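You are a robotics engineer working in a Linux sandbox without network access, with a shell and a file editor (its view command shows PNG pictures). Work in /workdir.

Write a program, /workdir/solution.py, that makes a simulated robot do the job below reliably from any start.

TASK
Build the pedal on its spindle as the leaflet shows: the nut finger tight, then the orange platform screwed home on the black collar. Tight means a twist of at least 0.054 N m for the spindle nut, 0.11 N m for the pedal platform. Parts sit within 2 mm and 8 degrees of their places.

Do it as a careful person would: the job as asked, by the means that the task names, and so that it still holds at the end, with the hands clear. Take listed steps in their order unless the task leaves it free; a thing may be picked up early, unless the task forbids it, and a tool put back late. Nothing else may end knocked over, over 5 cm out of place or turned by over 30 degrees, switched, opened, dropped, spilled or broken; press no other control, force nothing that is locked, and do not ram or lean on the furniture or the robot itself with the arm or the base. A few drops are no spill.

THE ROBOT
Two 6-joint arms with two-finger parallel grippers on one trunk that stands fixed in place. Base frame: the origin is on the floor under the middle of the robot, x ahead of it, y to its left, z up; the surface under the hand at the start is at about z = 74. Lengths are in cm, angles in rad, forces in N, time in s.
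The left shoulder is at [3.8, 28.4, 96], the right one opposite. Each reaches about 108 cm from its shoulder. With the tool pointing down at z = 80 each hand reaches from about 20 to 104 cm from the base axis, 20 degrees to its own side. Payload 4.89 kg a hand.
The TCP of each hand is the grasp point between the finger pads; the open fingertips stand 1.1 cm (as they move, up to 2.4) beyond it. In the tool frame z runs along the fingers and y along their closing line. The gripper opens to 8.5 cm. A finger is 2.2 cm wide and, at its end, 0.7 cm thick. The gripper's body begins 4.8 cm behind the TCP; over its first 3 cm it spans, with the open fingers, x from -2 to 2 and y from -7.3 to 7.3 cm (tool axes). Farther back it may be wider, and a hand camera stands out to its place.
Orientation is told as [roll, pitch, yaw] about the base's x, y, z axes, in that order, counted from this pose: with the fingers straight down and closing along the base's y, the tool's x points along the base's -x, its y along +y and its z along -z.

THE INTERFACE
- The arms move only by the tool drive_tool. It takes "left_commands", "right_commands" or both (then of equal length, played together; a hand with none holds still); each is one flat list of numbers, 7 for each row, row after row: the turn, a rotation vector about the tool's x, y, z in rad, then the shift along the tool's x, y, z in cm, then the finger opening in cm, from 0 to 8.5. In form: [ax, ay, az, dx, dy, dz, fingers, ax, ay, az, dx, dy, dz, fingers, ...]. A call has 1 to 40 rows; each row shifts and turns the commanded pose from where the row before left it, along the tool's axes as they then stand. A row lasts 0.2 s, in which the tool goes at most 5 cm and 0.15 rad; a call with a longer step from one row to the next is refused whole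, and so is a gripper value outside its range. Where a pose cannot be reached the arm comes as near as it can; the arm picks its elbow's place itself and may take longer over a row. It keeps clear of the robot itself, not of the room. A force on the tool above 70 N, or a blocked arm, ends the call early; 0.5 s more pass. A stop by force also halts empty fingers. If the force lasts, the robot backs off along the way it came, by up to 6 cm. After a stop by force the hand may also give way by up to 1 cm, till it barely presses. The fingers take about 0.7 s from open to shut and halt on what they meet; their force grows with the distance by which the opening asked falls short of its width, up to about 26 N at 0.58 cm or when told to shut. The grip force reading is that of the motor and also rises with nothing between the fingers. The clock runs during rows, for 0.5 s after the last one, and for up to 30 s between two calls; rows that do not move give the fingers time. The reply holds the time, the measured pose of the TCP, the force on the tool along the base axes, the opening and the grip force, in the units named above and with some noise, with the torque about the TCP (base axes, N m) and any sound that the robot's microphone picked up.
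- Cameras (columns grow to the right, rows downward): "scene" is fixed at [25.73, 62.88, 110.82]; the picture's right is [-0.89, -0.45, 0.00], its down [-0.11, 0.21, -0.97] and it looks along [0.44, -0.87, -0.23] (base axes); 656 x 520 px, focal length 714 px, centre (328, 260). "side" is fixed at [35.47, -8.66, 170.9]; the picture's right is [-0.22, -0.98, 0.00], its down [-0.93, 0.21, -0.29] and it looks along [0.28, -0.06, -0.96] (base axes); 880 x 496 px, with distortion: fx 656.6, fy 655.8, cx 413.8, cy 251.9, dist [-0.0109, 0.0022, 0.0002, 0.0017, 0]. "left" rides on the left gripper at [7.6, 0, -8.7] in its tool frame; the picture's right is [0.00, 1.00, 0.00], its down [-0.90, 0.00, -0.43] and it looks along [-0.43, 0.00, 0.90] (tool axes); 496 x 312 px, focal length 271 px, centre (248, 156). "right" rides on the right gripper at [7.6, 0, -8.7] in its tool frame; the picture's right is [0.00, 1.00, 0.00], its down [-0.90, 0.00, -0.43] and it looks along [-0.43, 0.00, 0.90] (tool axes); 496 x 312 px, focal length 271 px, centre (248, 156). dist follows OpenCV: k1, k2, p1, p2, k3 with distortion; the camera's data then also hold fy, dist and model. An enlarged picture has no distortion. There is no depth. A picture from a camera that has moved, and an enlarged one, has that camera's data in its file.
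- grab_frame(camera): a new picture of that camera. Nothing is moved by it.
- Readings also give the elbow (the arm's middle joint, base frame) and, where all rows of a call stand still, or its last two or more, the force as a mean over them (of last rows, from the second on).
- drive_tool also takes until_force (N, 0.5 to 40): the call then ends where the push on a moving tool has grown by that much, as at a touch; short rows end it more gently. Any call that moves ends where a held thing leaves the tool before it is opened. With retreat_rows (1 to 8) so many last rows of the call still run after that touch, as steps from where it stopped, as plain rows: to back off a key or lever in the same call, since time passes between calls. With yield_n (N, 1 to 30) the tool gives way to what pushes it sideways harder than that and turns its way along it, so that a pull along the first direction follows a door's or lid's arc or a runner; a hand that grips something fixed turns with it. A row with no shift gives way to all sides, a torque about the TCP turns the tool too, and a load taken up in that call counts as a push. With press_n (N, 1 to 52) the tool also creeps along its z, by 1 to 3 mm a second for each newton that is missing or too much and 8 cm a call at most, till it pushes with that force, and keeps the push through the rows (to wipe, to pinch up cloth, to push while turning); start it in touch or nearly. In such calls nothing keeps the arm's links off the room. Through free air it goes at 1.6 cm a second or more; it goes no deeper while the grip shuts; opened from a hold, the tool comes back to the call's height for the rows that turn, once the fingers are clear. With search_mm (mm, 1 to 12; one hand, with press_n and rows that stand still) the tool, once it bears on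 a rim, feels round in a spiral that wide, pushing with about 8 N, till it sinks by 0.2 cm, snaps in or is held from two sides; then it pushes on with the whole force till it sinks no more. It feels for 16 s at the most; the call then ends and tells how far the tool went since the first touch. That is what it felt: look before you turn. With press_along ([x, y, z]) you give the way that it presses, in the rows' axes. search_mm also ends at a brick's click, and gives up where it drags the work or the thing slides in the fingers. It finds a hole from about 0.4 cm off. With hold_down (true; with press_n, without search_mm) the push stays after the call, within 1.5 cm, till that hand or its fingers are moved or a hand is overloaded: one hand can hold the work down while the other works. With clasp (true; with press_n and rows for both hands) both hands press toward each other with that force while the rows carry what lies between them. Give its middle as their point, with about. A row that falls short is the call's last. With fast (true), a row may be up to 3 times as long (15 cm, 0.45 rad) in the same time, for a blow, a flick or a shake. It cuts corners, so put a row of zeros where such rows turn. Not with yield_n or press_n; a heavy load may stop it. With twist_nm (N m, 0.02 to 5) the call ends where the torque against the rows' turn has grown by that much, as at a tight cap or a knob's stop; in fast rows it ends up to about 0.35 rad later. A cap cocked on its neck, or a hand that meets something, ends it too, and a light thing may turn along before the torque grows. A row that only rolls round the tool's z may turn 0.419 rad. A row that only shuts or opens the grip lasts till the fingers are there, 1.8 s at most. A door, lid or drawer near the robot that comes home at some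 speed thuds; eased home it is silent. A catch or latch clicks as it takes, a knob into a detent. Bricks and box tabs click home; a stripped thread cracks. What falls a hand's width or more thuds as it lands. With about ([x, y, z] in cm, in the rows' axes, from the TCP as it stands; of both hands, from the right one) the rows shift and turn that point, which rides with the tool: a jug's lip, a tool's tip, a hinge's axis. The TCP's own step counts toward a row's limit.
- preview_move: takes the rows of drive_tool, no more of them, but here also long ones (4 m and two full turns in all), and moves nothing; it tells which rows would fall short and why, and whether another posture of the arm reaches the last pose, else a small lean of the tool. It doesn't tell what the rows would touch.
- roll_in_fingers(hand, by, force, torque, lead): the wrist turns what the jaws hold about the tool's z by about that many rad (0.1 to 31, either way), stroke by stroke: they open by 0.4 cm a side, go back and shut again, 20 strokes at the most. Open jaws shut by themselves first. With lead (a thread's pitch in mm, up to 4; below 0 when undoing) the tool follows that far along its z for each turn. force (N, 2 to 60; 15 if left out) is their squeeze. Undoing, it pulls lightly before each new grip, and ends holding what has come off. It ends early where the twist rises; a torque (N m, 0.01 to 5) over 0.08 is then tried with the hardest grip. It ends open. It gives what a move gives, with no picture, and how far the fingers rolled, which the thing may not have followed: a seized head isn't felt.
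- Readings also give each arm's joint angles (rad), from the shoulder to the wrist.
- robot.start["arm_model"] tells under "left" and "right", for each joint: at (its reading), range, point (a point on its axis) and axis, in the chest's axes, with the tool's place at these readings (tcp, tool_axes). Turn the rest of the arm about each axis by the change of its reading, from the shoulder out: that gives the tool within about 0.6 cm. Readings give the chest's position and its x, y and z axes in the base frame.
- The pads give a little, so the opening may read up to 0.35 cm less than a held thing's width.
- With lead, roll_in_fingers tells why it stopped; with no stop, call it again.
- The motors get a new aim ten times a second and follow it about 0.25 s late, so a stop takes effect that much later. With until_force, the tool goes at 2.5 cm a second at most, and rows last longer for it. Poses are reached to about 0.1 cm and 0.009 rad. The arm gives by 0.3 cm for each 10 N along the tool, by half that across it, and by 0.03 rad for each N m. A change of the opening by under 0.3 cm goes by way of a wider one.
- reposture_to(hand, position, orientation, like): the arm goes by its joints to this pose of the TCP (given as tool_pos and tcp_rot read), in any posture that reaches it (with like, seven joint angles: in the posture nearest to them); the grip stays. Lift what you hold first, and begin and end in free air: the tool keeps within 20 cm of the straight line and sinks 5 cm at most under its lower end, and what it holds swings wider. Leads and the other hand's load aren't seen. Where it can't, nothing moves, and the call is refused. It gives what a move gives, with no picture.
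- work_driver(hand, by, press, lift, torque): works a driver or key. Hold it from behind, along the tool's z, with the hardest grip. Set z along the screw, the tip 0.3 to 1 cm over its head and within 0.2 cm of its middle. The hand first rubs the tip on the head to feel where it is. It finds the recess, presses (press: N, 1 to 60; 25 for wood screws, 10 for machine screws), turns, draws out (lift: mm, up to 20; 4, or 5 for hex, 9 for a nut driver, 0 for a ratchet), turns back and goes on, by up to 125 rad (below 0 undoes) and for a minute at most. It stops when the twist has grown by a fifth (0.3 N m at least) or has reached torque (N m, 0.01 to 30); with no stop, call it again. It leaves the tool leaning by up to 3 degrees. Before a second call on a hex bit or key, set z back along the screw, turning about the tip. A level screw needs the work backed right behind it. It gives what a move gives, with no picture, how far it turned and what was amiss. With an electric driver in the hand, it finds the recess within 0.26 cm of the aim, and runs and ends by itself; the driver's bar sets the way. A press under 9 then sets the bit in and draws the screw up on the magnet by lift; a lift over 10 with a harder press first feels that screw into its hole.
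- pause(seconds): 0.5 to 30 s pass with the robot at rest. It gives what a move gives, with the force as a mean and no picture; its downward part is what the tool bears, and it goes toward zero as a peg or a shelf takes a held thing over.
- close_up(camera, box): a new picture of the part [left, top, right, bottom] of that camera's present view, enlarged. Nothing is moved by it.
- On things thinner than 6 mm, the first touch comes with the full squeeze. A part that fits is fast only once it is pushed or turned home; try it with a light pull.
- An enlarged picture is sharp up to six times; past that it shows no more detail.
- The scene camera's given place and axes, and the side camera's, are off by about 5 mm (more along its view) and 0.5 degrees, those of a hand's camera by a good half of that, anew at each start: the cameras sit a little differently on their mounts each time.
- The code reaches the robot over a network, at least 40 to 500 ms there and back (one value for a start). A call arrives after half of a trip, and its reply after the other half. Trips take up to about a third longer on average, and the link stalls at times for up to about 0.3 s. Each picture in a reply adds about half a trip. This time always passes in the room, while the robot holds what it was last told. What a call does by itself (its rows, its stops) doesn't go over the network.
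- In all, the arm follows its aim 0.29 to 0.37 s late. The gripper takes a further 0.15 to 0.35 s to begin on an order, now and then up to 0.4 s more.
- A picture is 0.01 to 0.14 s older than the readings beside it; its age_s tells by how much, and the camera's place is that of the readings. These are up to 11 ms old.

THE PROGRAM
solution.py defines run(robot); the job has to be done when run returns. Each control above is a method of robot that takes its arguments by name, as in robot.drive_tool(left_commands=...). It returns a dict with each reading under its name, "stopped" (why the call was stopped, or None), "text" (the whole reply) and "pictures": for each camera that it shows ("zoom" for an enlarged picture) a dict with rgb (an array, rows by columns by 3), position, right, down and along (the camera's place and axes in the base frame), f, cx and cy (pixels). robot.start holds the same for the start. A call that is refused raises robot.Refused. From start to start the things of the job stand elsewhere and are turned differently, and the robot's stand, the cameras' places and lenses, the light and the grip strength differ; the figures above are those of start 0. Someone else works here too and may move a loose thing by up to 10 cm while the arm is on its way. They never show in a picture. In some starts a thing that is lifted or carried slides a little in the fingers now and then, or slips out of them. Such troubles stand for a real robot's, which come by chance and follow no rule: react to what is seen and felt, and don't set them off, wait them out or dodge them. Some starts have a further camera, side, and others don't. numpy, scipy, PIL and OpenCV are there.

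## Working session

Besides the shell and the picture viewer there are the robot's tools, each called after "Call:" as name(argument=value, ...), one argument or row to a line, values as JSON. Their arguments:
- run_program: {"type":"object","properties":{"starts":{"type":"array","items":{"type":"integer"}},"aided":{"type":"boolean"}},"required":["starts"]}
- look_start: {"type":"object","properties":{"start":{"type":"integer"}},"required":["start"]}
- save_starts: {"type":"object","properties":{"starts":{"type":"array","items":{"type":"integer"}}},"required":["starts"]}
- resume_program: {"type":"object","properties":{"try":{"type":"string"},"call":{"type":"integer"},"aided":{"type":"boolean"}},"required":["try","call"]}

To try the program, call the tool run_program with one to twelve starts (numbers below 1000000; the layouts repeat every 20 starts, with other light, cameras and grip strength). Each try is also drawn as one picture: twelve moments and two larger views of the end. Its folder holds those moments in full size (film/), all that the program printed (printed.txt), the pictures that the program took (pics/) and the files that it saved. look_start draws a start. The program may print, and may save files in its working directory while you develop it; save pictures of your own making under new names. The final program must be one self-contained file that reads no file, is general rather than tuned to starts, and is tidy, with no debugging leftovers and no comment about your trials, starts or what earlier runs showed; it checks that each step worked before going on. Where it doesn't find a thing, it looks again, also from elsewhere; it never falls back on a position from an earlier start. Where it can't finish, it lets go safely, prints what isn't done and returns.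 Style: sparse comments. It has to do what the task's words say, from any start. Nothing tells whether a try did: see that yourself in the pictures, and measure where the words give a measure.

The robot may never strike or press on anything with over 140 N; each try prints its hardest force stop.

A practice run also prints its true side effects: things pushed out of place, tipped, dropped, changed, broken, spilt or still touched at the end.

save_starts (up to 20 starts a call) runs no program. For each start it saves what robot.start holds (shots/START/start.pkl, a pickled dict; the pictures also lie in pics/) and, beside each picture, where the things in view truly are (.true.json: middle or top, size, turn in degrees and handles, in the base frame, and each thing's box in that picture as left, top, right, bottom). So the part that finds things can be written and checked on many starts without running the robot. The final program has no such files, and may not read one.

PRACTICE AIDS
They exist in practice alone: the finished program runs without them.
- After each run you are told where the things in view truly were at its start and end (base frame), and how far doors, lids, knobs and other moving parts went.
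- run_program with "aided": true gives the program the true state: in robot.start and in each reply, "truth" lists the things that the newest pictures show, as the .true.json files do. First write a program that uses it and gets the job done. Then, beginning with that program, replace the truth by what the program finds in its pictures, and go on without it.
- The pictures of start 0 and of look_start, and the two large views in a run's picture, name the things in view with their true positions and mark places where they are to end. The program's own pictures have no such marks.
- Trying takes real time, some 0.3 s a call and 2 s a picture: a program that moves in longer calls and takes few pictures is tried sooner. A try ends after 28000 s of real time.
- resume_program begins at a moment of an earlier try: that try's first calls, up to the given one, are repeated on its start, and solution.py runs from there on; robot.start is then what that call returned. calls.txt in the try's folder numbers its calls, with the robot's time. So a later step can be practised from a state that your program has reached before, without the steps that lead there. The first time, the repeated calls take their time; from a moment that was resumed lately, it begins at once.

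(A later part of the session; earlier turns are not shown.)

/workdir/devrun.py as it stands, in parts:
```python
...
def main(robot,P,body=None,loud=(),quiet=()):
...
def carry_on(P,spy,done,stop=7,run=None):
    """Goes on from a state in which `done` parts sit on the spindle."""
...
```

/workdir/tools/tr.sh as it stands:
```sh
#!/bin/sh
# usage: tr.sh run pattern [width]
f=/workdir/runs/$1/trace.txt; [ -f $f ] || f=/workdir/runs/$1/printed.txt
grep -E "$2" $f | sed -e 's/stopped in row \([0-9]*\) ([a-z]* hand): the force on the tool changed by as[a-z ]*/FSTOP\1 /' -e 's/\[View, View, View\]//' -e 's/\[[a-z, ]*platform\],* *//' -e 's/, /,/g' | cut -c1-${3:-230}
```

Call:
run_program(
  starts=[112,113,114,115,116,117,118,119,130,134,135,138],
)

```text
start 112: the program ran to its end; ended at 1213 s after 649 calls; force stops 0; side effects: none; picture: runs/040_start112/film.png
truly, at the start (base frame, cm): spindle seal middle [68.2, 21.5, 76.2], turned -90.0 degrees; lock collar middle [78.0, 16.5, 76.9], turned -90.0 degrees; pedal bearing middle [72.1, 21.8, 75.0], turned -86.0 degrees; pedal bearing middle [76.3, 21.5, 75.0], turned -84.0 degrees; bearing sleeve middle [73.2, 19.0, 77.1], turned -90.0 degrees; spindle nut middle [72.7, -12.9, 75.1], turned -81.0 degrees; pedal platform middle [77.7, -14.0, 81.0], turned -90.0 degrees; yellow plug middle [62.7, -33.6, 74.6], turned 0.0 degrees; red plug middle [69.1, -33.6, 74.6], turned 0.0 degrees; white plug middle [65.9, -40.0, 74.6], turned 0.0 degrees; blue plug middle [72.3, -40.0, 74.6], turned 0.0 degrees; leaflet middle [93.4, -0.2, 87.3], turned -88.0 degrees
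truly, at the end (base frame, cm): spindle seal middle [74.2, 3.0, 80.6], turned -98.0 degrees; lock collar middle [74.2, 3.0, 81.7], turned 177.0 degrees; pedal bearing middle [74.2, 3.0, 82.9], turned -44.0 degrees; pedal bearing middle [74.2, 3.0, 85.6], turned -78.0 degrees; bearing sleeve middle [74.2, 3.0, 84.3], turned -89.0 degrees; spindle nut middle [74.2, 3.0, 86.2], turned 85.0 degrees; pedal platform middle [74.2, 3.0, 86.8], turned 90.0 degrees; yellow plug middle [62.7, -33.6, 74.6], turned 0.0 degrees; red plug middle [69.1, -33.6, 74.6], turned 0.0 degrees; white plug middle [65.9, -40.0, 74.6], turned 0.0 degrees; blue plug middle [72.3, -40.0, 74.6], turned 0.0 degrees
Trying the nut again: the nut had to be moved first
The nut is tight at 0.11 N m.
The platform is tight at 0.18 N m.

start 113: the program ran to its end; ended at 1068 s after 560 calls; force stops 0; side effects: none; picture: runs/040_start113/film.png
truly, at the start (base frame, cm): spindle seal middle [58.2, 16.5, 76.2], turned -90.0 degrees; lock collar middle [68.0, 11.5, 76.9], turned -90.0 degrees; pedal bearing middle [58.2, 11.5, 76.2], turned -90.0 degrees; pedal bearing middle [63.9, 17.0, 75.0], turned -85.0 degrees; bearing sleeve middle [63.2, 14.0, 77.1], turned -90.0 degrees; spindle nut middle [59.9, -20.9, 75.1], turned -91.0 degrees; pedal platform middle [67.7, -19.0, 81.0], turned -90.0 degrees; leaflet middle [85.0, -10.5, 87.3], turned -87.0 degrees; yellow plug middle [52.7, -38.6, 74.6], turned 0.0 degrees; red plug middle [59.1, -38.6, 74.6], turned 0.0 degrees
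truly, at the end (base frame, cm): spindle seal middle [64.2, -2.0, 80.6], turned -81.0 degrees; lock collar middle [64.2, -2.0, 81.7], turned 0.0 degrees; pedal bearing middle [64.2, -2.0, 82.9], turned -88.0 degrees; pedal bearing middle [64.2, -2.0, 85.6], turned -95.0 degrees; bearing sleeve middle [64.2, -2.0, 84.2], turned -95.0 degrees; spindle nut middle [64.2, -2.0, 86.2], turned 87.0 degrees; pedal platform middle [64.2, -2.0, 86.8], turned 90.0 degrees; yellow plug middle [52.7, -38.6, 74.6], turned 0.0 degrees; red plug middle [59.1, -38.6, 74.6], turned 0.0 degrees; white plug middle [55.9, -45.0, 74.6], turned 0.0 degrees; blue plug middle [62.3, -45.0, 74.6], turned 0.0 degrees
The nut is tight at 0.10 N m.
The platform is tight at 0.17 N m.

start 114: the program ran to its end; ended at 1275 s after 665 calls; force stops 0; side effects: none; picture: runs/040_start114/film.png
truly, at the start (base frame, cm): spindle seal middle [58.2, 16.5, 76.2], turned -90.0 degrees; lock collar middle [68.0, 11.5, 76.9], turned -90.0 degrees; pedal bearing middle [58.2, 11.5, 76.2], turned -90.0 degrees; pedal bearing middle [68.2, 15.2, 75.4], turned -166.0 degrees; bearing sleeve middle [63.2, 14.0, 77.1], turned -90.0 degrees; spindle nut middle [62.4, -20.6, 75.1], turned -108.0 degrees; pedal platform middle [67.7, -19.0, 81.0], turned -90.0 degrees; red plug middle [59.1, -38.6, 74.6], turned 0.0 degrees; yellow plug middle [52.7, -38.6, 74.6], turned 0.0 degrees; blue plug middle [62.3, -45.0, 74.6], turned 0.0 degrees; white plug middle [55.9, -45.0, 74.6], turned 0.0 degrees; leaflet middle [84.2, -8.3, 87.3], turned -86.0 degrees
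truly, at the end (base frame, cm): spindle seal middle [64.2, -2.0, 80.6], turned -86.0 degrees; lock collar middle [64.2, -2.0, 81.7], turned -2.0 degrees; pedal bearing middle [64.2, -2.0, 82.9], turned -90.0 degrees; pedal bearing middle [64.2, -2.0, 85.6], turned 81.0 degrees; bearing sleeve middle [64.2, -2.0, 84.2], turned -90.0 degrees; spindle nut middle [64.2, -2.0, 86.2], turned 85.0 degrees; pedal platform middle [64.2, -2.0, 86.8], turned -90.0 degrees; yellow plug middle [52.7, -38.6, 74.6], turned 0.0 degrees; red plug middle [59.1, -38.6, 74.6], turned 0.0 degrees; white plug middle [55.9, -45.0, 74.6], turned 0.0 degrees; blue plug middle [62.3, -45.0, 74.6], turned 0.0 degrees
Trying the bearing again: the bearing had to be moved first
Trying the bearing again: the bearing has been moved
Trying the nut again: the nut had to be moved first
The nut is tight at 0.10 N m.
The platform is tight at 0.16 N m.

start 115: the program ran to its end; ended at 1196 s after 663 calls; force stops 0; side effects: none; picture: runs/040_start115/film.png
truly, at the start (base frame, cm): spindle seal middle [58.2, 16.5, 76.2], turned -90.0 degrees; lock collar middle [69.5, 15.7, 75.7], turned 60.0 degrees; pedal bearing middle [58.2, 12.7, 75.0], turned -84.0 degrees; pedal bearing middle [68.0, 16.6, 76.2], turned -92.0 degrees; bearing sleeve middle [63.2, 14.0, 77.1], turned -90.0 degrees; spindle nut middle [61.5, -20.9, 75.1], turned -98.0 degrees; pedal platform middle [67.7, -19.0, 81.0], turned -90.0 degrees; yellow plug middle [52.7, -38.6, 74.6], turned 0.0 degrees; red plug middle [59.1, -38.6, 74.6], turned 0.0 degrees
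truly, at the end (base frame, cm): spindle seal middle [64.2, -2.0, 80.6], turned -101.0 degrees; lock collar middle [64.2, -2.0, 81.7], turned -127.0 degrees; pedal bearing middle [64.2, -2.0, 82.9], turned 12.0 degrees; pedal bearing middle [64.2, -2.0, 85.6], turned -78.0 degrees; bearing sleeve middle [64.2, -2.0, 84.2], turned -78.0 degrees; spindle nut middle [64.2, -2.0, 86.2], turned 90.0 degrees; pedal platform middle [64.2, -2.0, 86.8], turned 90.0 degrees; yellow plug middle [52.7, -38.6, 74.6], turned 0.0 degrees; red plug middle [59.1, -38.6, 74.6], turned 0.0 degrees; white plug middle [55.9, -45.0, 74.6], turned 0.0 degrees; blue plug middle [62.3, -45.0, 74.6], turned 0.0 degrees
Trying the collar again: the collar had to be moved first
Trying the collar again: the collar had to be moved first
Trying the nut again: the nut had to be moved first
The nut is tight at 0.10 N m.
The platform is tight at 0.16 N m.

start 116: the program ran to its end; ended at 1073 s after 618 calls; force stops 0; side effects: none; picture: runs/040_start116/film.png
truly, at the start (base frame, cm): spindle seal middle [58.2, 16.5, 76.2], turned -90.0 degrees; lock collar middle [68.0, 11.5, 76.9], turned -90.0 degrees; pedal bearing middle [58.2, 11.5, 76.2], turned -90.0 degrees; pedal bearing middle [67.2, 15.7, 75.0], turned -85.0 degrees; bearing sleeve middle [63.2, 14.0, 77.1], turned -90.0 degrees; spindle nut middle [63.6, -19.5, 75.1], turned -90.0 degrees; pedal platform middle [67.7, -19.0, 81.0], turned -90.0 degrees; yellow plug middle [52.7, -38.6, 74.6], turned 0.0 degrees; leaflet middle [85.3, -2.6, 87.3], turned -84.0 degrees; red plug middle [59.1, -38.6, 74.6], turned 0.0 degrees
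truly, at the end (base frame, cm): spindle seal middle [64.2, -2.0, 80.6], turned -13.0 degrees; lock collar middle [64.2, -2.0, 81.7], turned -8.0 degrees; pedal bearing middle [64.2, -2.0, 82.9], turned -92.0 degrees; pedal bearing middle [64.2, -2.0, 85.6], turned -8.0 degrees; bearing sleeve middle [64.2, -2.0, 84.2], turned -92.0 degrees; spindle nut middle [64.2, -2.0, 86.2], turned 88.0 degrees; pedal platform middle [64.2, -2.0, 86.8], turned 90.0 degrees; yellow plug middle [52.7, -38.6, 74.6], turned 0.0 degrees; red plug middle [59.1, -38.6, 74.6], turned 0.0 degrees; white plug middle [55.9, -45.0, 74.6], turned 0.0 degrees; blue plug middle [62.3, -45.0, 74.6], turned 0.0 degrees
Trying the bearing again: stopped in row 15 (left hand): the held thing left the tool; the commanded pose is now the measured one
Trying the nut again: the nut had to be moved first
The nut is tight at 0.10 N m.
The platform is tight at 0.18 N m.

start 117: the program ran to its end; ended at 1068 s after 594 calls; force stops 0; side effects: none; picture: runs/040_start117/film.png
truly, at the start (base frame, cm): spindle seal middle [63.2, 26.5, 76.2], turned -90.0 degrees; lock collar middle [73.0, 21.5, 76.9], turned -90.0 degrees; pedal bearing middle [63.2, 23.0, 75.0], turned -104.0 degrees; pedal bearing middle [71.5, 25.3, 75.0], turned -94.0 degrees; bearing sleeve middle [68.2, 24.0, 77.1], turned -90.0 degrees; spindle nut middle [66.3, -6.6, 75.1], turned -68.0 degrees; pedal platform middle [72.7, -9.0, 81.0], turned -90.0 degrees; red plug middle [64.1, -28.6, 74.6], turned 0.0 degrees; yellow plug middle [57.7, -28.6, 74.6], turned 0.0 degrees; white plug middle [60.9, -35.0, 74.6], turned 0.0 degrees; blue plug middle [67.3, -35.0, 74.6], turned 0.0 degrees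; leaflet middle [88.2, 3.0, 87.3], turned -88.0 degrees
truly, at the end (base frame, cm): spindle seal middle [69.2, 8.0, 80.6], turned -100.0 degrees; lock collar middle [69.2, 8.0, 81.7], turned -6.0 degrees; pedal bearing middle [69.2, 8.0, 82.9], turned -14.0 degrees; pedal bearing middle [69.2, 8.0, 85.6], turned -82.0 degrees; bearing sleeve middle [69.2, 8.0, 84.2], turned -82.0 degrees; spindle nut middle [69.2, 8.0, 86.2], turned 85.0 degrees; pedal platform middle [69.2, 8.0, 86.8], turned 90.0 degrees; yellow plug middle [57.7, -28.6, 74.6], turned 0.0 degrees; red plug middle [64.1, -28.6, 74.6], turned 0.0 degrees; white plug middle [60.9, -35.0, 74.6], turned 0.0 degrees; blue plug middle [67.3, -35.0, 74.6], turned 0.0 degrees
Trying the nut again: the nut had to be moved first
The nut is tight at 0.11 N m.
The platform is tight at 0.16 N m.

start 118: the program ran to its end; ended at 1111 s after 622 calls; force stops 0; side effects: none; picture: runs/040_start118/film.png
truly, at the start (base frame, cm): spindle seal middle [58.2, 16.5, 76.2], turned -90.0 degrees; lock collar middle [68.0, 11.5, 76.9], turned -90.0 degrees; pedal bearing middle [58.4, 12.9, 75.0], turned -87.0 degrees; pedal bearing middle [67.1, 16.0, 75.5], turned -65.0 degrees; bearing sleeve middle [63.2, 14.0, 77.1], turned -90.0 degrees; spindle nut middle [64.1, -14.9, 75.1], turned -86.0 degrees; pedal platform middle [67.7, -19.0, 81.0], turned -90.0 degrees
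truly, at the end (base frame, cm): spindle seal middle [64.2, -2.0, 80.6], turned -17.0 degrees; lock collar middle [64.2, -2.0, 81.7], turned -4.0 degrees; pedal bearing middle [64.2, -2.0, 82.9], turned -158.0 degrees; pedal bearing middle [64.2, -2.0, 85.6], turned -96.0 degrees; bearing sleeve middle [64.2, -2.0, 84.2], turned -89.0 degrees; spindle nut middle [64.2, -2.0, 86.2], turned 85.0 degrees; pedal platform middle [64.2, -2.0, 86.8], turned -90.0 degrees; yellow plug middle [52.7, -38.6, 74.6], turned 0.0 degrees; red plug middle [59.1, -38.6, 74.6], turned 0.0 degrees; white plug middle [55.9, -45.0, 74.6], turned 0.0 degrees; blue plug middle [62.3, -45.0, 74.6], turned 0.0 degrees
Trying the bearing again: the bearing had to be moved first
Trying the nut again: the nut had to be moved first
The nut is tight at 0.11 N m.
The platform is tight at 0.16 N m.

start 119: the program ran to its end; ended at 1052 s after 671 calls; force stops 2, the hardest at 85 N; side effects: none; picture: runs/040_start119/film.png
truly, at the start (base frame, cm): spindle seal middle [58.2, 21.5, 76.2], turned -90.0 degrees; lock collar middle [68.0, 16.5, 76.9], turned -90.0 degrees; pedal bearing middle [58.2, 16.5, 76.2], turned -90.0 degrees; pedal bearing middle [66.7, 20.7, 75.0], turned -93.0 degrees; bearing sleeve middle [63.2, 19.0, 77.1], turned -90.0 degrees; spindle nut middle [61.1, -14.5, 75.1], turned -84.0 degrees; pedal platform middle [67.7, -14.0, 81.0], turned -90.0 degrees; yellow plug middle [52.7, -33.6, 74.6], turned 0.0 degrees; red plug middle [59.1, -33.6, 74.6], turned 0.0 degrees; leaflet middle [87.2, 0.3, 87.3], turned -93.0 degrees; white plug middle [55.9, -40.0, 74.6], turned 0.0 degrees; blue plug middle [62.3, -40.0, 74.6], turned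 0.0 degrees
truly, at the end (base frame, cm): spindle seal middle [64.2, 3.0, 80.6], turned -91.0 degrees; lock collar middle [64.2, 3.0, 81.7], turned -91.0 degrees; pedal bearing middle [64.2, 3.0, 82.9], turned -90.0 degrees; pedal bearing middle [64.2, 3.0, 85.6], turned -124.0 degrees; bearing sleeve middle [64.2, 3.0, 84.3], turned -90.0 degrees; spindle nut middle [68.3, -17.5, 75.1], turned -45.0 degrees; pedal platform middle [67.7, -14.0, 81.0], turned -90.0 degrees; yellow plug middle [52.7, -33.6, 74.6], turned 0.0 degrees; red plug middle [59.1, -33.6, 74.6], turned 0.0 degrees; white plug middle [55.9, -40.0, 74.6], turned 0.0 degrees; blue plug middle [62.3, -40.0, 74.6], turned 0.0 degrees
Trying the nut again: the fingers have missed the part
Not done: nut, platform (no nut is to be found where the fingers can take it).

start 130: the program ran to its end; ended at 1167 s after 673 calls; force stops 0; side effects: none; picture: runs/040_start130/film.png
truly, at the start (base frame, cm): spindle seal middle [58.2, 16.5, 76.2], turned -90.0 degrees; lock collar middle [68.0, 11.5, 76.9], turned -90.0 degrees; pedal bearing middle [58.8, 12.8, 75.0], turned -92.0 degrees; pedal bearing middle [68.1, 15.3, 75.0], turned -81.0 degrees; bearing sleeve middle [63.2, 14.0, 77.1], turned -90.0 degrees; spindle nut middle [60.4, -18.1, 75.1], turned -92.0 degrees; pedal platform middle [67.7, -19.0, 81.0], turned -90.0 degrees; yellow plug middle [52.7, -38.6, 74.6], turned 0.0 degrees; red plug middle [59.1, -38.6, 74.6], turned 0.0 degrees
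truly, at the end (base frame, cm): spindle seal middle [64.2, -2.0, 80.6], turned -87.0 degrees; lock collar middle [64.2, -2.0, 81.7], turned -17.0 degrees; pedal bearing middle [64.2, -2.0, 82.9], turned -80.0 degrees; pedal bearing middle [64.2, -2.0, 85.6], turned -76.0 degrees; bearing sleeve middle [64.2, -2.0, 84.2], turned -90.0 degrees; spindle nut middle [64.2, -2.0, 86.2], turned 85.0 degrees; pedal platform middle [64.2, -2.0, 86.8], turned -91.0 degrees; yellow plug middle [52.7, -38.6, 74.6], turned 0.0 degrees; red plug middle [59.1, -38.6, 74.6], turned 0.0 degrees; white plug middle [55.9, -45.0, 74.6], turned 0.0 degrees; blue plug middle [62.3, -45.0, 74.6], turned 0.0 degrees
Trying the bearing again: stopped in row 11 (left hand): the held thing left the tool; the commanded pose is now the measured one
Trying the bearing again: stopped in row 14 (left hand): the held thing left the tool; the commanded pose is now the measured one
Trying the nut again: the nut had to be moved first
The nut is tight at 0.10 N m.
The platform is tight at 0.16 N m.

start 134: the program ran to its end; ended at 1257 s after 621 calls; force stops 0; side effects: none; picture: runs/040_start134/film.png
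truly, at the start (base frame, cm): spindle seal middle [58.2, 16.5, 76.2], turned -90.0 degrees; lock collar middle [68.0, 11.5, 76.9], turned -90.0 degrees; pedal bearing middle [58.2, 11.5, 76.2], turned -90.0 degrees; pedal bearing middle [68.2, 15.2, 75.4], turned -166.0 degrees; bearing sleeve middle [63.2, 14.0, 77.1], turned -90.0 degrees; spindle nut middle [62.4, -20.6, 75.1], turned -108.0 degrees; pedal platform middle [67.7, -19.0, 81.0], turned -90.0 degrees; red plug middle [59.1, -38.6, 74.6], turned 0.0 degrees; yellow plug middle [52.7, -38.6, 74.6], turned 0.0 degrees; leaflet middle [84.2, -8.3, 87.3], turned -86.0 degrees; white plug middle [55.9, -45.0, 74.6], turned 0.0 degrees; blue plug middle [62.3, -45.0, 74.6], turned 0.0 degrees
truly, at the end (base frame, cm): spindle seal middle [64.2, -2.0, 80.6], turned -81.0 degrees; lock collar middle [64.2, -2.0, 81.7], turned -4.0 degrees; pedal bearing middle [64.2, -2.0, 82.9], turned -91.0 degrees; pedal bearing middle [64.2, -2.0, 85.6], turned 79.0 degrees; bearing sleeve middle [64.2, -2.0, 84.2], turned -91.0 degrees; spindle nut middle [64.2, -2.0, 86.2], turned 88.0 degrees; pedal platform middle [64.2, -2.0, 86.8], turned -90.0 degrees; yellow plug middle [52.7, -38.6, 74.6], turned 0.0 degrees; red plug middle [59.1, -38.6, 74.6], turned 0.0 degrees; white plug middle [55.9, -45.0, 74.6], turned 0.0 degrees; blue plug middle [62.3, -45.0, 74.6], turned 0.0 degrees
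Trying the bearing again: the bearing had to be moved first
Trying the nut again: the nut had to be moved first
The nut is tight at 0.10 N m.
The platform is tight at 0.16 N m.

start 135: the program ran to its end; ended at 1301 s after 676 calls; force stops 0; side effects: none; picture: runs/040_start135/film.png
truly, at the start (base frame, cm): spindle seal middle [58.2, 16.5, 76.2], turned -90.0 degrees; lock collar middle [69.5, 15.7, 75.7], turned 60.0 degrees; pedal bearing middle [58.2, 12.7, 75.0], turned -84.0 degrees; pedal bearing middle [68.0, 16.6, 76.2], turned -92.0 degrees; bearing sleeve middle [63.2, 14.0, 77.1], turned -90.0 degrees; spindle nut middle [61.5, -20.9, 75.1], turned -98.0 degrees; pedal platform middle [67.7, -19.0, 81.0], turned -90.0 degrees; leaflet middle [85.6, -8.0, 87.3], turned -91.0 degrees; red plug middle [59.1, -38.6, 74.6], turned 0.0 degrees; yellow plug middle [52.7, -38.6, 74.6], turned 0.0 degrees; blue plug middle [62.3, -45.0, 74.6], turned 0.0 degrees; white plug middle [55.9, -45.0, 74.6], turned 0.0 degrees
truly, at the end (base frame, cm): spindle seal middle [64.2, -2.0, 80.6], turned -29.0 degrees; lock collar middle [64.2, -2.0, 81.7], turned -80.0 degrees; pedal bearing middle [64.2, -2.0, 82.9], turned 12.0 degrees; pedal bearing middle [64.2, -2.0, 85.6], turned -78.0 degrees; bearing sleeve middle [64.2, -2.0, 84.2], turned -78.0 degrees; spindle nut middle [64.2, -2.0, 86.2], turned 85.0 degrees; pedal platform middle [64.2, -2.0, 86.8], turned 90.0 degrees; yellow plug middle [52.7, -38.6, 74.6], turned 0.0 degrees; red plug middle [59.1, -38.6, 74.6], turned 0.0 degrees; white plug middle [55.9, -45.0, 74.6], turned 0.0 degrees; blue plug middle [62.3, -45.0, 74.6], turned 0.0 degrees
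Trying the collar again: the collar had to be moved first
Trying the collar again: the collar had to be moved first
Trying the nut again: the nut had to be moved first
The nut is tight at 0.10 N m.
The platform is tight at 0.16 N m.

start 138: the program ran to its end; ended at 1133 s after 612 calls; force stops 0; side effects: none; picture: runs/040_start138/film.png
truly, at the start (base frame, cm): spindle seal middle [58.2, 16.5, 76.2], turned -90.0 degrees; lock collar middle [68.0, 11.5, 76.9], turned -90.0 degrees; pedal bearing middle [58.4, 12.9, 75.0], turned -87.0 degrees; pedal bearing middle [67.1, 16.0, 75.5], turned -65.0 degrees; bearing sleeve middle [63.2, 14.0, 77.1], turned -90.0 degrees; spindle nut middle [64.1, -14.9, 75.1], turned -86.0 degrees; pedal platform middle [67.7, -19.0, 81.0], turned -90.0 degrees; yellow plug middle [52.7, -38.6, 74.6], turned 0.0 degrees; red plug middle [59.1, -38.6, 74.6], turned 0.0 degrees
truly, at the end (base frame, cm): spindle seal middle [64.2, -2.0, 80.6], turned -85.0 degrees; lock collar middle [64.2, -2.0, 81.7], turned -7.0 degrees; pedal bearing middle [64.2, -2.0, 82.9], turned -159.0 degrees; pedal bearing middle [64.2, -2.0, 85.6], turned -101.0 degrees; bearing sleeve middle [64.2, -2.0, 84.2], turned -91.0 degrees; spindle nut middle [64.2, -2.0, 86.2], turned 87.0 degrees; pedal platform middle [64.2, -2.0, 86.8], turned -90.0 degrees; yellow plug middle [52.7, -38.6, 74.6], turned 0.0 degrees; red plug middle [59.1, -38.6, 74.6], turned 0.0 degrees; white plug middle [55.9, -45.0, 74.6], turned 0.0 degrees; blue plug middle [62.3, -45.0, 74.6], turned 0.0 degrees
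Trying the bearing again: the bearing had to be moved first
Trying the nut again: the nut had to be moved first
The nut is tight at 0.10 N m.
The platform is tight at 0.16 N m.
```

View /workdir/runs/040_start119/film.png

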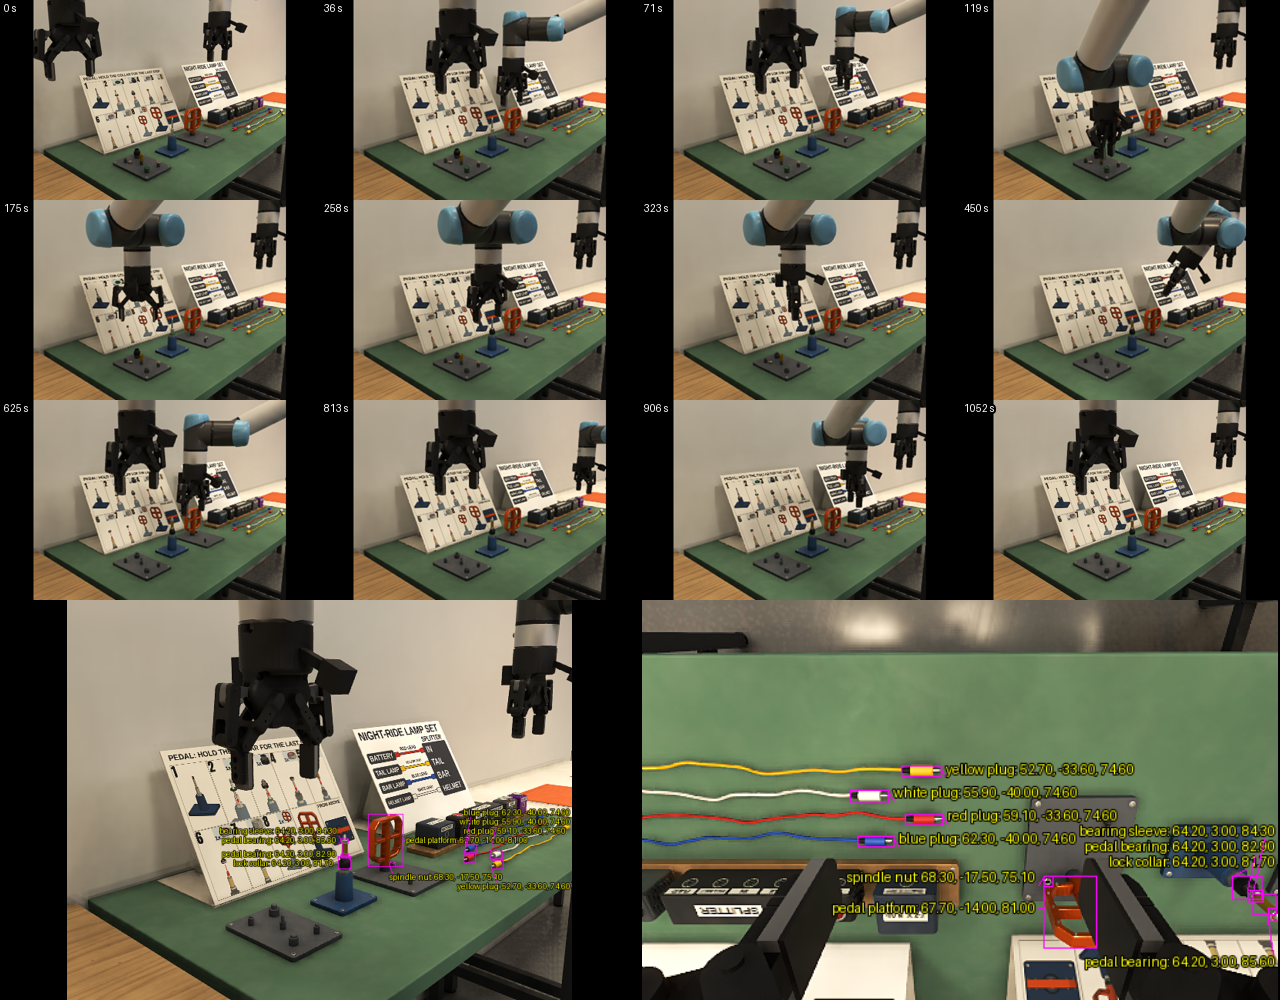

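```bash
cd /workdir; grep -v -E 's (drive_tool|pause|grab_frame|close_up|preview_move)$' runs/040_start119/calls.txt | head; awk '$1>=268 && $1<=345 {printf "%s:%s:%s ",$1,$2,substr($4,1,4)}' runs/040_start119/calls.txt; echo; ls runs/040_start119/pics/*.png | xargs -n1 basename | sed -n 66,100p | tr '\n' ' '
```

```text
268:486.1:driv 269:488.4:driv 270:489.9:driv 271:491.5:driv 272:493.0:driv 273:494.6:driv 274:496.3:driv 275:498.3:driv 276:498.6:prev 277:498.9:prev 278:499.2:prev 279:502.9:driv 280:503.2:clos 281:506.5:driv 282:506.8:clos 283:510.1:driv 284:510.3:clos 285:511.2:prev 286:511.5:prev 287:511.8:prev 288:513.8:driv 289:514.0:clos 290:517.3:driv 291:517.6:clos 292:520.9:driv 293:521.2:clos 294:521.9:prev 295:522.2:prev 296:522.4:prev 297:524.8:driv 298:525.0:clos 299:528.4:driv 300:528.7:clos 301:531.9:driv 302:532.2:clos 303:533.6:prev 304:533.9:prev 305:534.2:prev 306:536.5:driv 307:536.9:clos 308:540.2:driv 309:540.5:clos 310:543.8:driv 311:544.0:clos 312:544.8:prev 313:545.0:prev 314:545.3:prev 315:548.1:driv 316:548.4:clos 317:551.7:driv 318:552.0:clos 319:555.3:driv 320:555.6:clos 321:556.3:prev 322:556.6:prev 323:556.9:prev 324:560.0:driv 325:560.3:clos 326:563.6:driv 327:563.9:clos 328:566.4:driv 329:566.7:clos 330:569.3:prev 331:569.6:prev 332:570.0:prev 333:572.3:driv 334:572.6:clos 335:575.1:driv 336:575.4:clos 337:578.7:driv 338:579.0:clos 339:581.4:prev 340:581.7:prev 341:581.9:prev 342:585.1:driv 343:585.4:clos 344:588.7:driv 345:588.9:clos 
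259_zoom.png 262_zoom.png 279_zoom.png 282_zoom.png 288_zoom.png 290_zoom.png 292_zoom.png 297_zoom.png 299_zoom.png 302_zoom.png 305_zoom.png 320_zoom.png 322_zoom.png 324_zoom.png 329_zoom.png 331_zoom.png 333_zoom.png 338_zoom.png 340_zoom.png 343_zoom.png 348_zoom.png 350_zoom.png 352_zoom.png 357_zoom.png 359_zoom.png 361_zoom.png 367_zoom.png 369_zoom.png 371_zoom.png 376_zoom.png 378_zoom.png 380_zoom.png 385_zoom.png 387_zoom.png 390_zoom.png 
```

```bash
cd /workdir; cat > solution.py <<'E'
import sys; sys.path.insert(0,'/workdir')
import prog, devrun
def run(robot): devrun.main(robot, prog, lambda spy: devrun.carry_on(prog,spy,5), quiet=['glance'])
E
python - <<'E'
import glob,cv2,numpy as np,json
ims=[cv2.resize(cv2.imread(f'/workdir/runs/040_start119/pics/{n}_zoom.png'),(496,312)) for n in ('302','305','322')]
cv2.imwrite('/workdir/view/a.png',np.hstack(ims))
E
```

```text
(no output)
```

View /workdir/view/a.png

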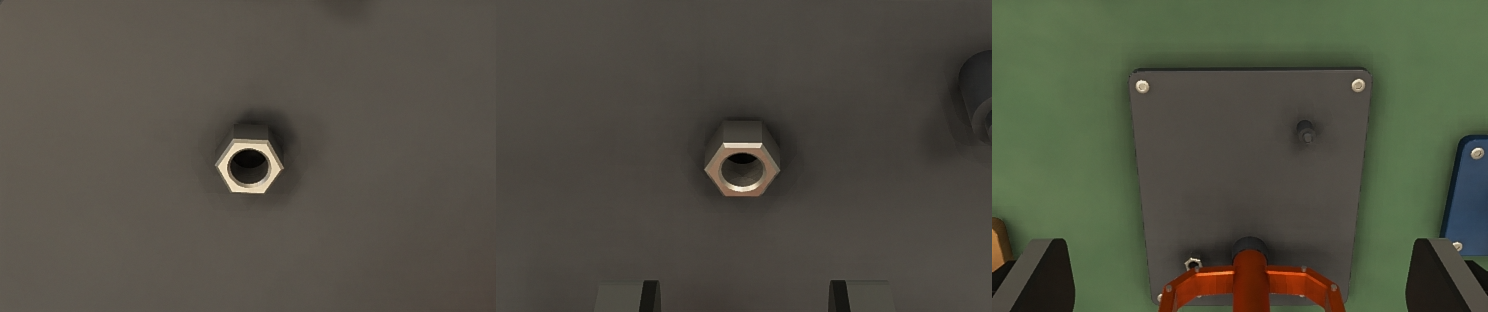

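Call:
resume_program(
  try="040_start119",
  call=275,
  aided=true,
)

```text
start 119: the program ran to its end; ended at 1085 s after 415 calls; force stops 1, the hardest at 81 N; side effects: none; picture: runs/041_start119/film.png
truly, at the start (base frame, cm): spindle seal middle [58.2, 21.5, 76.2], turned -90.0 degrees; lock collar middle [68.0, 16.5, 76.9], turned -90.0 degrees; pedal bearing middle [58.2, 16.5, 76.2], turned -90.0 degrees; pedal bearing middle [66.7, 20.7, 75.0], turned -93.0 degrees; bearing sleeve middle [63.2, 19.0, 77.1], turned -90.0 degrees; spindle nut middle [61.1, -14.5, 75.1], turned -84.0 degrees; pedal platform middle [67.7, -14.0, 81.0], turned -90.0 degrees; yellow plug middle [52.7, -33.6, 74.6], turned 0.0 degrees; red plug middle [59.1, -33.6, 74.6], turned 0.0 degrees; leaflet middle [87.2, 0.3, 87.3], turned -93.0 degrees; white plug middle [55.9, -40.0, 74.6], turned 0.0 degrees; blue plug middle [62.3, -40.0, 74.6], turned 0.0 degrees
truly, at the end (base frame, cm): spindle seal middle [64.2, 3.0, 80.6], turned -91.0 degrees; lock collar middle [64.2, 3.0, 81.7], turned -91.0 degrees; pedal bearing middle [64.2, 3.0, 82.9], turned -90.0 degrees; pedal bearing middle [64.2, 3.0, 85.6], turned -124.0 degrees; bearing sleeve middle [64.2, 3.0, 84.3], turned -90.0 degrees; spindle nut middle [68.3, -17.5, 75.1], turned -45.0 degrees; pedal platform middle [67.7, -14.0, 81.0], turned -90.0 degrees; yellow plug middle [52.7, -33.6, 74.6], turned 0.0 degrees; red plug middle [59.1, -33.6, 74.6], turned 0.0 degrees; white plug middle [55.9, -40.0, 74.6], turned 0.0 degrees; blue plug middle [62.3, -40.0, 74.6], turned 0.0 degrees
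GAVE UP no nut is to be found where the fingers can take it
END clock 1084.8 calls 415 pics 136
```

```bash
cd /workdir; grep -n -B2 -A3 "STOP" runs/041_start119/trace.txt | cut -c1-330; echo; tools/tr.sh 041_start119 'detect|examine' 200 | head -12; tools/tr.sh 041_start119 'glance' 60 | awk '{print $3,$4,$5}' | cut -c1-40 | paste - - - - | head -12
```

```text
49-n244 t847     r.glance([85.87, -46.64, 74.77], 6.000) -> [View, View, View] | at [83.45, -43.47, 90.98] d[0.04, 0.03, -0.0] F[0.5, -0.8, -0.1] Tz0.02 gap8.52/0.2 pic83
50-n244 t847    r.examine(<nut [85.87, -46.64, 74.77] tilt58 yaw12 m0.60 e1.2>) -> None | at [83.45, -43.47, 90.98] d[0.04, 0.03, -0.0] F[0.5, -0.8, -0.1] Tz0.02 gap8.52/0.2 pic83
51:      STOP drive_tool stopped in row 4 (right hand): the force on the tool passed its limit at 81 N (the readings are from after the stop); the commanded pose is now the measured one
52-n253 t859     r.glance([95.4, -36.43, 74.73], 6.000) -> [View] | at [90.94, -36.93, 91.74] d[0.0, 0.0, 0.0] F[-13.1, 4.3, 9.0] Tz-0.31 gap8.42/0.0 pic84
53-n253 t859    r.examine(<nut [95.4, -36.43, 74.73] tilt54 yaw11 m0.31 e0.6>) -> None | at [90.94, -36.93, 91.74] d[0.0, 0.0, 0.0] F[-13.1, 4.3, 9.0] Tz-0.31 gap8.42/0.0 pic84
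54-n263 t873    r.glance([59.17, 15.02, 75.19], 1.800) -> [View, View, View] | at [56.65, 18.22, 91.13] d[-0.03, 0.05, 0.1] F[0.0, 0.7, -0.1] Tz-0.01 gap8.53/0.0 pic87

n43 t564  detect() -> [<platform [67.63,-13.99,81.09] tilt0 yaw0 m0.51 e25.9>] cpu4
n52 t577  r.examine(<platform [67.63,-13.99,81.09] tilt0 yaw0 m0.51 e25.9>) -> <platform [67.66,-13.97,81.09] tilt0 yaw-0 m0.53 e26.2> | at [65.06,-10.83,96.75] d[-0.06,0.02,-0.02] F[0.0,-0.2,0.5] Tz0
n63 t597    detect([nut],) -> []
n72 t608    detect([nut],) -> []
n81 t620    detect([nut],) -> [<nut [68.25,-17.47,75.19] tilt0 yaw15 m0.47 e2.1>,<nut [58.99,-31.9,74.57] tilt65 yaw10 m0.43 e1.3>,<nut [52.93,-32.0,74.57] tilt90 yaw2 m0.38 e1.0>]
n90 t631    r.examine(<nut [68.25,-17.47,75.19] tilt0 yaw15 m0.47 e2.1>) -> None | at [65.84,-14.36,90.98] d[0.05,-0.01,-0.0] F[0.8,-0.4,0.6] Tz-0.02 gap8.49/0.1 pic32
n99 t643    r.examine(<nut [58.99,-31.9,74.57] tilt65 yaw10 m0.43 e1.3>) -> None | at [56.56,-35.03,90.99] d[0.03,-0.01,0.0] F[0.0,0.4,0.3] Tz-0.02 gap8.49/0.1 pic35
n108 t654    r.examine(<nut [52.93,-32.0,74.57] tilt90 yaw2 m0.38 e1.0>) -> None | at [50.5,-28.94,90.91] d[0.04,-0.05,-0.05] F[-0.1,-0.7,-0.1] Tz-0.02 gap8.49/0.0 pic38
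n117 t665    detect([nut],) -> []
n126 t677    detect([nut],) -> []
n135 t690    detect([nut],) -> []
n144 t702    detect([nut],) -> []
r.glance([67.69,-13.97,79.89],1.000) -> 	r.glance([67.63,-13.99,81.09],2.000) -> 	r.glance([64.17,-13.98,75.19],1.800) -> 	r.glance([59.17,-8.98,75.19],1.800) -> |
r.glance([59.17,-20.98,75.19],1.800) -> 	r.glance([68.25,-17.47,75.19],6.000) -> 	r.glance([58.99,-31.9,74.57],6.000) -> |	r.glance([52.93,-32.0,74.57],6.000) -> |
r.glance([71.17,-8.98,75.19],1.800) -> |	r.glance([71.17,-20.98,75.19],1.800) -> 	r.glance([47.17,-8.98,75.19],1.800) -> |	r.glance([59.17,3.02,75.19],1.800) -> |
r.glance([47.17,-20.98,75.19],1.800) -> 	r.glance([52.44,-31.82,74.67],6.000) -> 	r.glance([71.17,3.02,75.19],1.800) -> |	r.glance([59.17,-32.98,75.19],1.800) -> 
r.glance([55.57,-45.17,74.72],6.000) -> 	r.glance([62.64,-38.33,74.57],6.000) -> 	r.glance([83.17,-20.98,75.19],1.800) -> 	r.glance([47.17,3.02,75.19],1.800) -> |
r.glance([47.17,-32.98,75.19],1.800) -> 	r.glance([83.17,-32.98,75.19],1.800) -> 	r.glance([85.87,-46.64,74.77],6.000) -> 	r.glance([95.4,-36.43,74.73],6.000) -> [
r.glance([59.17,15.02,75.19],1.800) -> |	r.glance([71.17,15.02,75.19],1.800) -> |	r.glance([47.17,15.02,75.19],1.800) -> |	l.glance([64.17,3.02,75.19],1.800) -> |
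l.glance([59.17,3.02,75.19],1.800) -> |	l.glance([71.17,3.02,75.19],1.800) -> |	l.glance([59.17,-8.98,75.19],1.800) -> |	l.glance([59.17,15.02,75.19],1.800) -> |
l.glance([71.17,-8.98,75.19],1.800) -> |	l.glance([71.17,15.02,75.19],1.800) -> |	l.glance([47.17,3.02,75.19],1.800) -> |	l.glance([47.17,-8.98,75.19],1.800) -> |
l.glance([47.17,15.02,75.19],1.800) -> |	l.glance([59.17,27.02,75.19],1.800) -> |	l.glance([71.17,27.02,75.19],1.800) -> |	l.glance([47.17,27.02,75.19],1.800) -> |
l.glance([83.17,27.02,75.19],1.800) -> |			
```

```bash
cd /workdir && wc -l src/*.py && cat src/50_bench.py
```

```text
  295 src/10_base.py
  103 src/20_plates.py
   52 src/30_survey.py
  311 src/40_parts.py
  168 src/50_bench.py
  193 src/60_grasps.py
  304 src/70_hand.py
  228 src/80_job.py
 1654 total
# ---- What stands on the table; the heights here count from the top of the plates

TABLE, SHOULDER, STEP, TIP = -.8, 1.2, 7.8, 11.85
PLATFORM_SEAT, NUT_SEAT = 6.95, 11.05
SPINDLE = [(1.5, 4.6), (.95, 5.55), (.55, STEP), (.3, TIP)]
Peg = namedtuple('Peg', 'place shoulder pin height')
PEGS = {'small parts': [Peg((-5, 2.5), .75, .52, 1.7), Peg((-5, -2.5), .475, .29, 1.8), Peg((0, 0), .475, .29, 3.),
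                        Peg((4.8, 2.5), .475, .29, 1.8), Peg((4.8, -2.5), .875, .55, 2.7)],
        'large parts': [Peg((3.52, 0), 1., .65, 4.8), Peg((-5, 3), .475, .29, 1.9)]}


def without_specks(mask, size):
    return cv2.morphologyEx(mask.astype(np.uint8), cv2.MORPH_OPEN, np.ones((size, size), np.uint8))


class Bench:
    """The fixtures, the loose parts last seen, the parts on the spindle, and whatever else takes up room."""
    corner, size, cell = np.array([10., -100.]), np.array([120., 200.]), .25

    def __init__(self, plates, views):
        self.stand, *self.trays = self.plates = plates
        self.top = self.stand.middle[2] - SCREW_HEAD
        self.pegs = [peg._replace(place=at_height(tray.place(peg.place), self.top))
                     for tray in self.trays for peg in PEGS[tray.name]]
        self.loose, self.fitted = [], []
        self.clutter, self.margin = self.map_ground(views)

    def spindle(self, height):
        return at_height(self.stand.middle, self.top + height)

    def cruising_height(self):
        return max(shape[:, 2].max() for shape in self.spindle_shapes()) + 5.3

    def map_ground(self, views):
        """Two maps: how high clutter may rise where all views miss the table, and how far open ground extends."""
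        grid = level_grid(*zip(self.corner, self.corner + self.size), self.top + TABLE, self.cell)
        free = np.any([plate.covers(grid, .8) for plate in self.plates], 0)
        around = np.any([plate.covers(grid, 3) for plate in self.plates], 0) & ~free
        seen = np.zeros_like(free)
        for view in views:
            pixels = view.project(grid)
            visible = view.inside(pixels) & (view.sample(pixels, view.past_fingers(.6)) > .9)
            tones = view.sample(pixels, view.tones())
            unlike = abs(tones - np.median(tones[visible & around], 0))
            free |= without_specks(visible & np.all(unlike < [.7, .12, .12], -1), 7) > 0
            seen |= visible
        blocked = without_specks(~free, 9)
        depth, margin = (cv2.distanceTransform(mask, cv2.DIST_L2, 5) * self.cell for mask in (blocked, 1 - blocked))
        highest = np.where(grid[..., 0] > self.stand.middle[0] - 8, 28, 2)
        return np.minimum(2.1 * depth + 1, highest) * (depth > 0) * seen, margin

    def lookup(self, chart, points):
        cells = np.clip((points[..., :2] - self.corner) / self.cell + .5, 0, np.array(chart.shape) - 1)
        return chart[cells[..., 0].astype(int), cells[..., 1].astype(int)]

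    def lookouts(self, near, side):
        """Places to look at in turn, from this one outward, so as to cover the open ground on one side."""
        places = (self.spindle(0) + level_grid((-29, 20), (-12, 49), 0, 12) * [1, side, 1]).reshape(-1, 3)
        places = places[self.lookup(self.margin, places) > 0]
        return [at_height(near, self.top)] + sorted(places, key=lambda place: apart(place, near))

    def floors_near(self, spot, peg_within=0.):
        floors = [self.top] if any(plate.covers(spot, 1) for plate in self.plates) else []
        if not any(plate.covers(spot, -1) for plate in self.plates):
            floors.append(self.top + TABLE)
        if any(apart(peg.place, spot) < peg_within for peg in self.pegs):
            floors.append(self.top + SHOULDER)
        return floors

    def floor_under(self, part):
        return self.top + (0 if any(plate.covers(part.middle, .3) for plate in self.plates) else TABLE)

    def allows(self, part):
        """Whether a loose part can be here: on open ground, and neither sunk nor afloat."""
        lowest = part.points()[:, 2].min()
        in_clutter = self.lookup(self.clutter, part.points()).mean() > .3 * part.kind.half ** 2 + .7 * part.erect
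        return not in_clutter and self.top + TABLE - .3 < lowest < self.top + SHOULDER + .8

    def spindle_shapes(self):
        lows = [0] + [high for _, high in SPINDLE]
        shapes = [self.spindle(0) + np.r_[circle(r, low)[0], circle(r, high)[0]]
                  for (r, high), low in zip(SPINDLE, lows)]
        return shapes + [part.points() for part in self.fitted]

    def shapes(self, without=None):
        """Convex obstacles, each as some points on it."""
        shapes = [plate.corners() - SCREW_HEAD * UP for plate in self.plates] + self.spindle_shapes()
        for peg in self.pegs:
            shapes += [peg.place + circle(peg.shoulder, SHOULDER)[0], peg.place + circle(peg.pin, peg.height)[0]]
        if without and without.kind is PLATFORM and without.tilt > .01:
            shapes += [without.placed(piece).reshape(-1, 3) for piece in itertools.chain(*PLATFORM.pieces())]
        return shapes + [part.points() for part in self.loose if part is not without]

    def update(self, kinds, views):
        parts = detect(kinds, views, self)

        def stale(old):
            in_view = sum(view.inside(view.project(old.middle), 20) for view in views) > len(views) / 2
            return old.kind in kinds and in_view or any(overlap(old, part) for part in parts)
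        self.loose = [old for old in self.loose if not stale(old)] + parts


class Relief:
    """The height of everything round a point, grown sideways by several margins."""
    cell, half, margins = .06, 30., (.06, .12, .24, .42)

    def __init__(self, bench, middle, without=None):
        self.corner = middle[:2] - self.half
        grid = level_grid(*zip(self.corner, self.corner + 2 * self.half), 0, self.cell)
        heights = np.zeros(grid.shape[:2], np.float32)
        for shape in sorted(bench.shapes(without), key=lambda points: points[:, 2].max()):
            fill_hull(heights, (shape[:, :2] - self.corner)[:, ::-1] / self.cell, shape[:, 2].max())
        heights = np.maximum(heights, bench.top + TABLE + bench.lookup(bench.clutter, grid)).astype(np.float32)
        sizes = [2 * round(margin / self.cell) + 1 for margin in self.margins]
        self.layers = [cv2.dilate(heights, cv2.getStructuringElement(cv2.MORPH_ELLIPSE, (n, n))) for n in sizes]

    def heights(self, points, layer=0):
        cells = np.clip((points[..., :2] - self.corner) / self.cell + .5, 0, min(self.layers[0].shape) - 1)
        return self.layers[layer][cells[..., 0].astype(int), cells[..., 1].astype(int)]

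    def room(self, points):
        """The widest margin by which all these points are clear, or zero."""
        room = 0
        for layer, margin in enumerate(self.margins):
            if (points[:, 2] < self.heights(points, layer) + .02).any():
                break
            room = margin
        return room


def overlap(a, b):
    return np.linalg.norm(a.middle - b.middle) < .75 * (a.kind.radius + b.kind.radius)


def colour_spots(kind, view, bench):
    level = bench.top + kind.half
    size = (kind.radius + kind.half) / 2 * view.scale(view.on_level(view.centre, level))
    cue = kind.colour(*np.moveaxis(view.tones(), 2, 0)).astype(np.float32)
    fine, broad = (np.ones((int(n * size) | 1,) * 2, np.uint8) for n in (.8, 5))
    expanses = cv2.morphologyEx(cv2.morphologyEx(cue, cv2.MORPH_CLOSE, fine), cv2.MORPH_OPEN, broad)
    cue = np.maximum(cue - expanses, 0) * view.past_fingers()
    screws = [screw + circle(SCREW_R + .15, 0)[0] for plate in bench.plates for screw in plate.screws()]
    for shape in screws + bench.spindle_shapes():
        fill_hull(cue, view.project(shape + .12 * unit(shape - shape.mean(0))), 0)
    patches = cv2.GaussianBlur(cue, (0, 0), .7 * size)
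    spots = view.on_level(peaks(patches, .13, int(2 * size) | 1, 30)[:, ::-1], level)
    return spots[bench.lookup(bench.clutter, spots) < 2 + 3 * kind.half][:6]


def detect(kinds, views, bench):
    fits = []
    for kind in kinds:
        tried = []
        for i, view in enumerate(views):
            for spot in colour_spots(kind, view, bench):
                ray = unit(spot - view.origin)
                if all(np.linalg.norm(np.cross(old - spot, ray)) > max(kind.radius, kind.half) for old in tried):
                    part = fit_part(kind, spot, views[i:] + views[:i], bench)
                    if bench.allows(part) and plausible(part, views):
                        fits.append(part)
                    tried.append(part.middle if part in fits else spot)
    parts = []
    for part in likeliest(fits):
        if not any(overlap(part, other) for other in parts):
            parts.append(part)
    return parts
```

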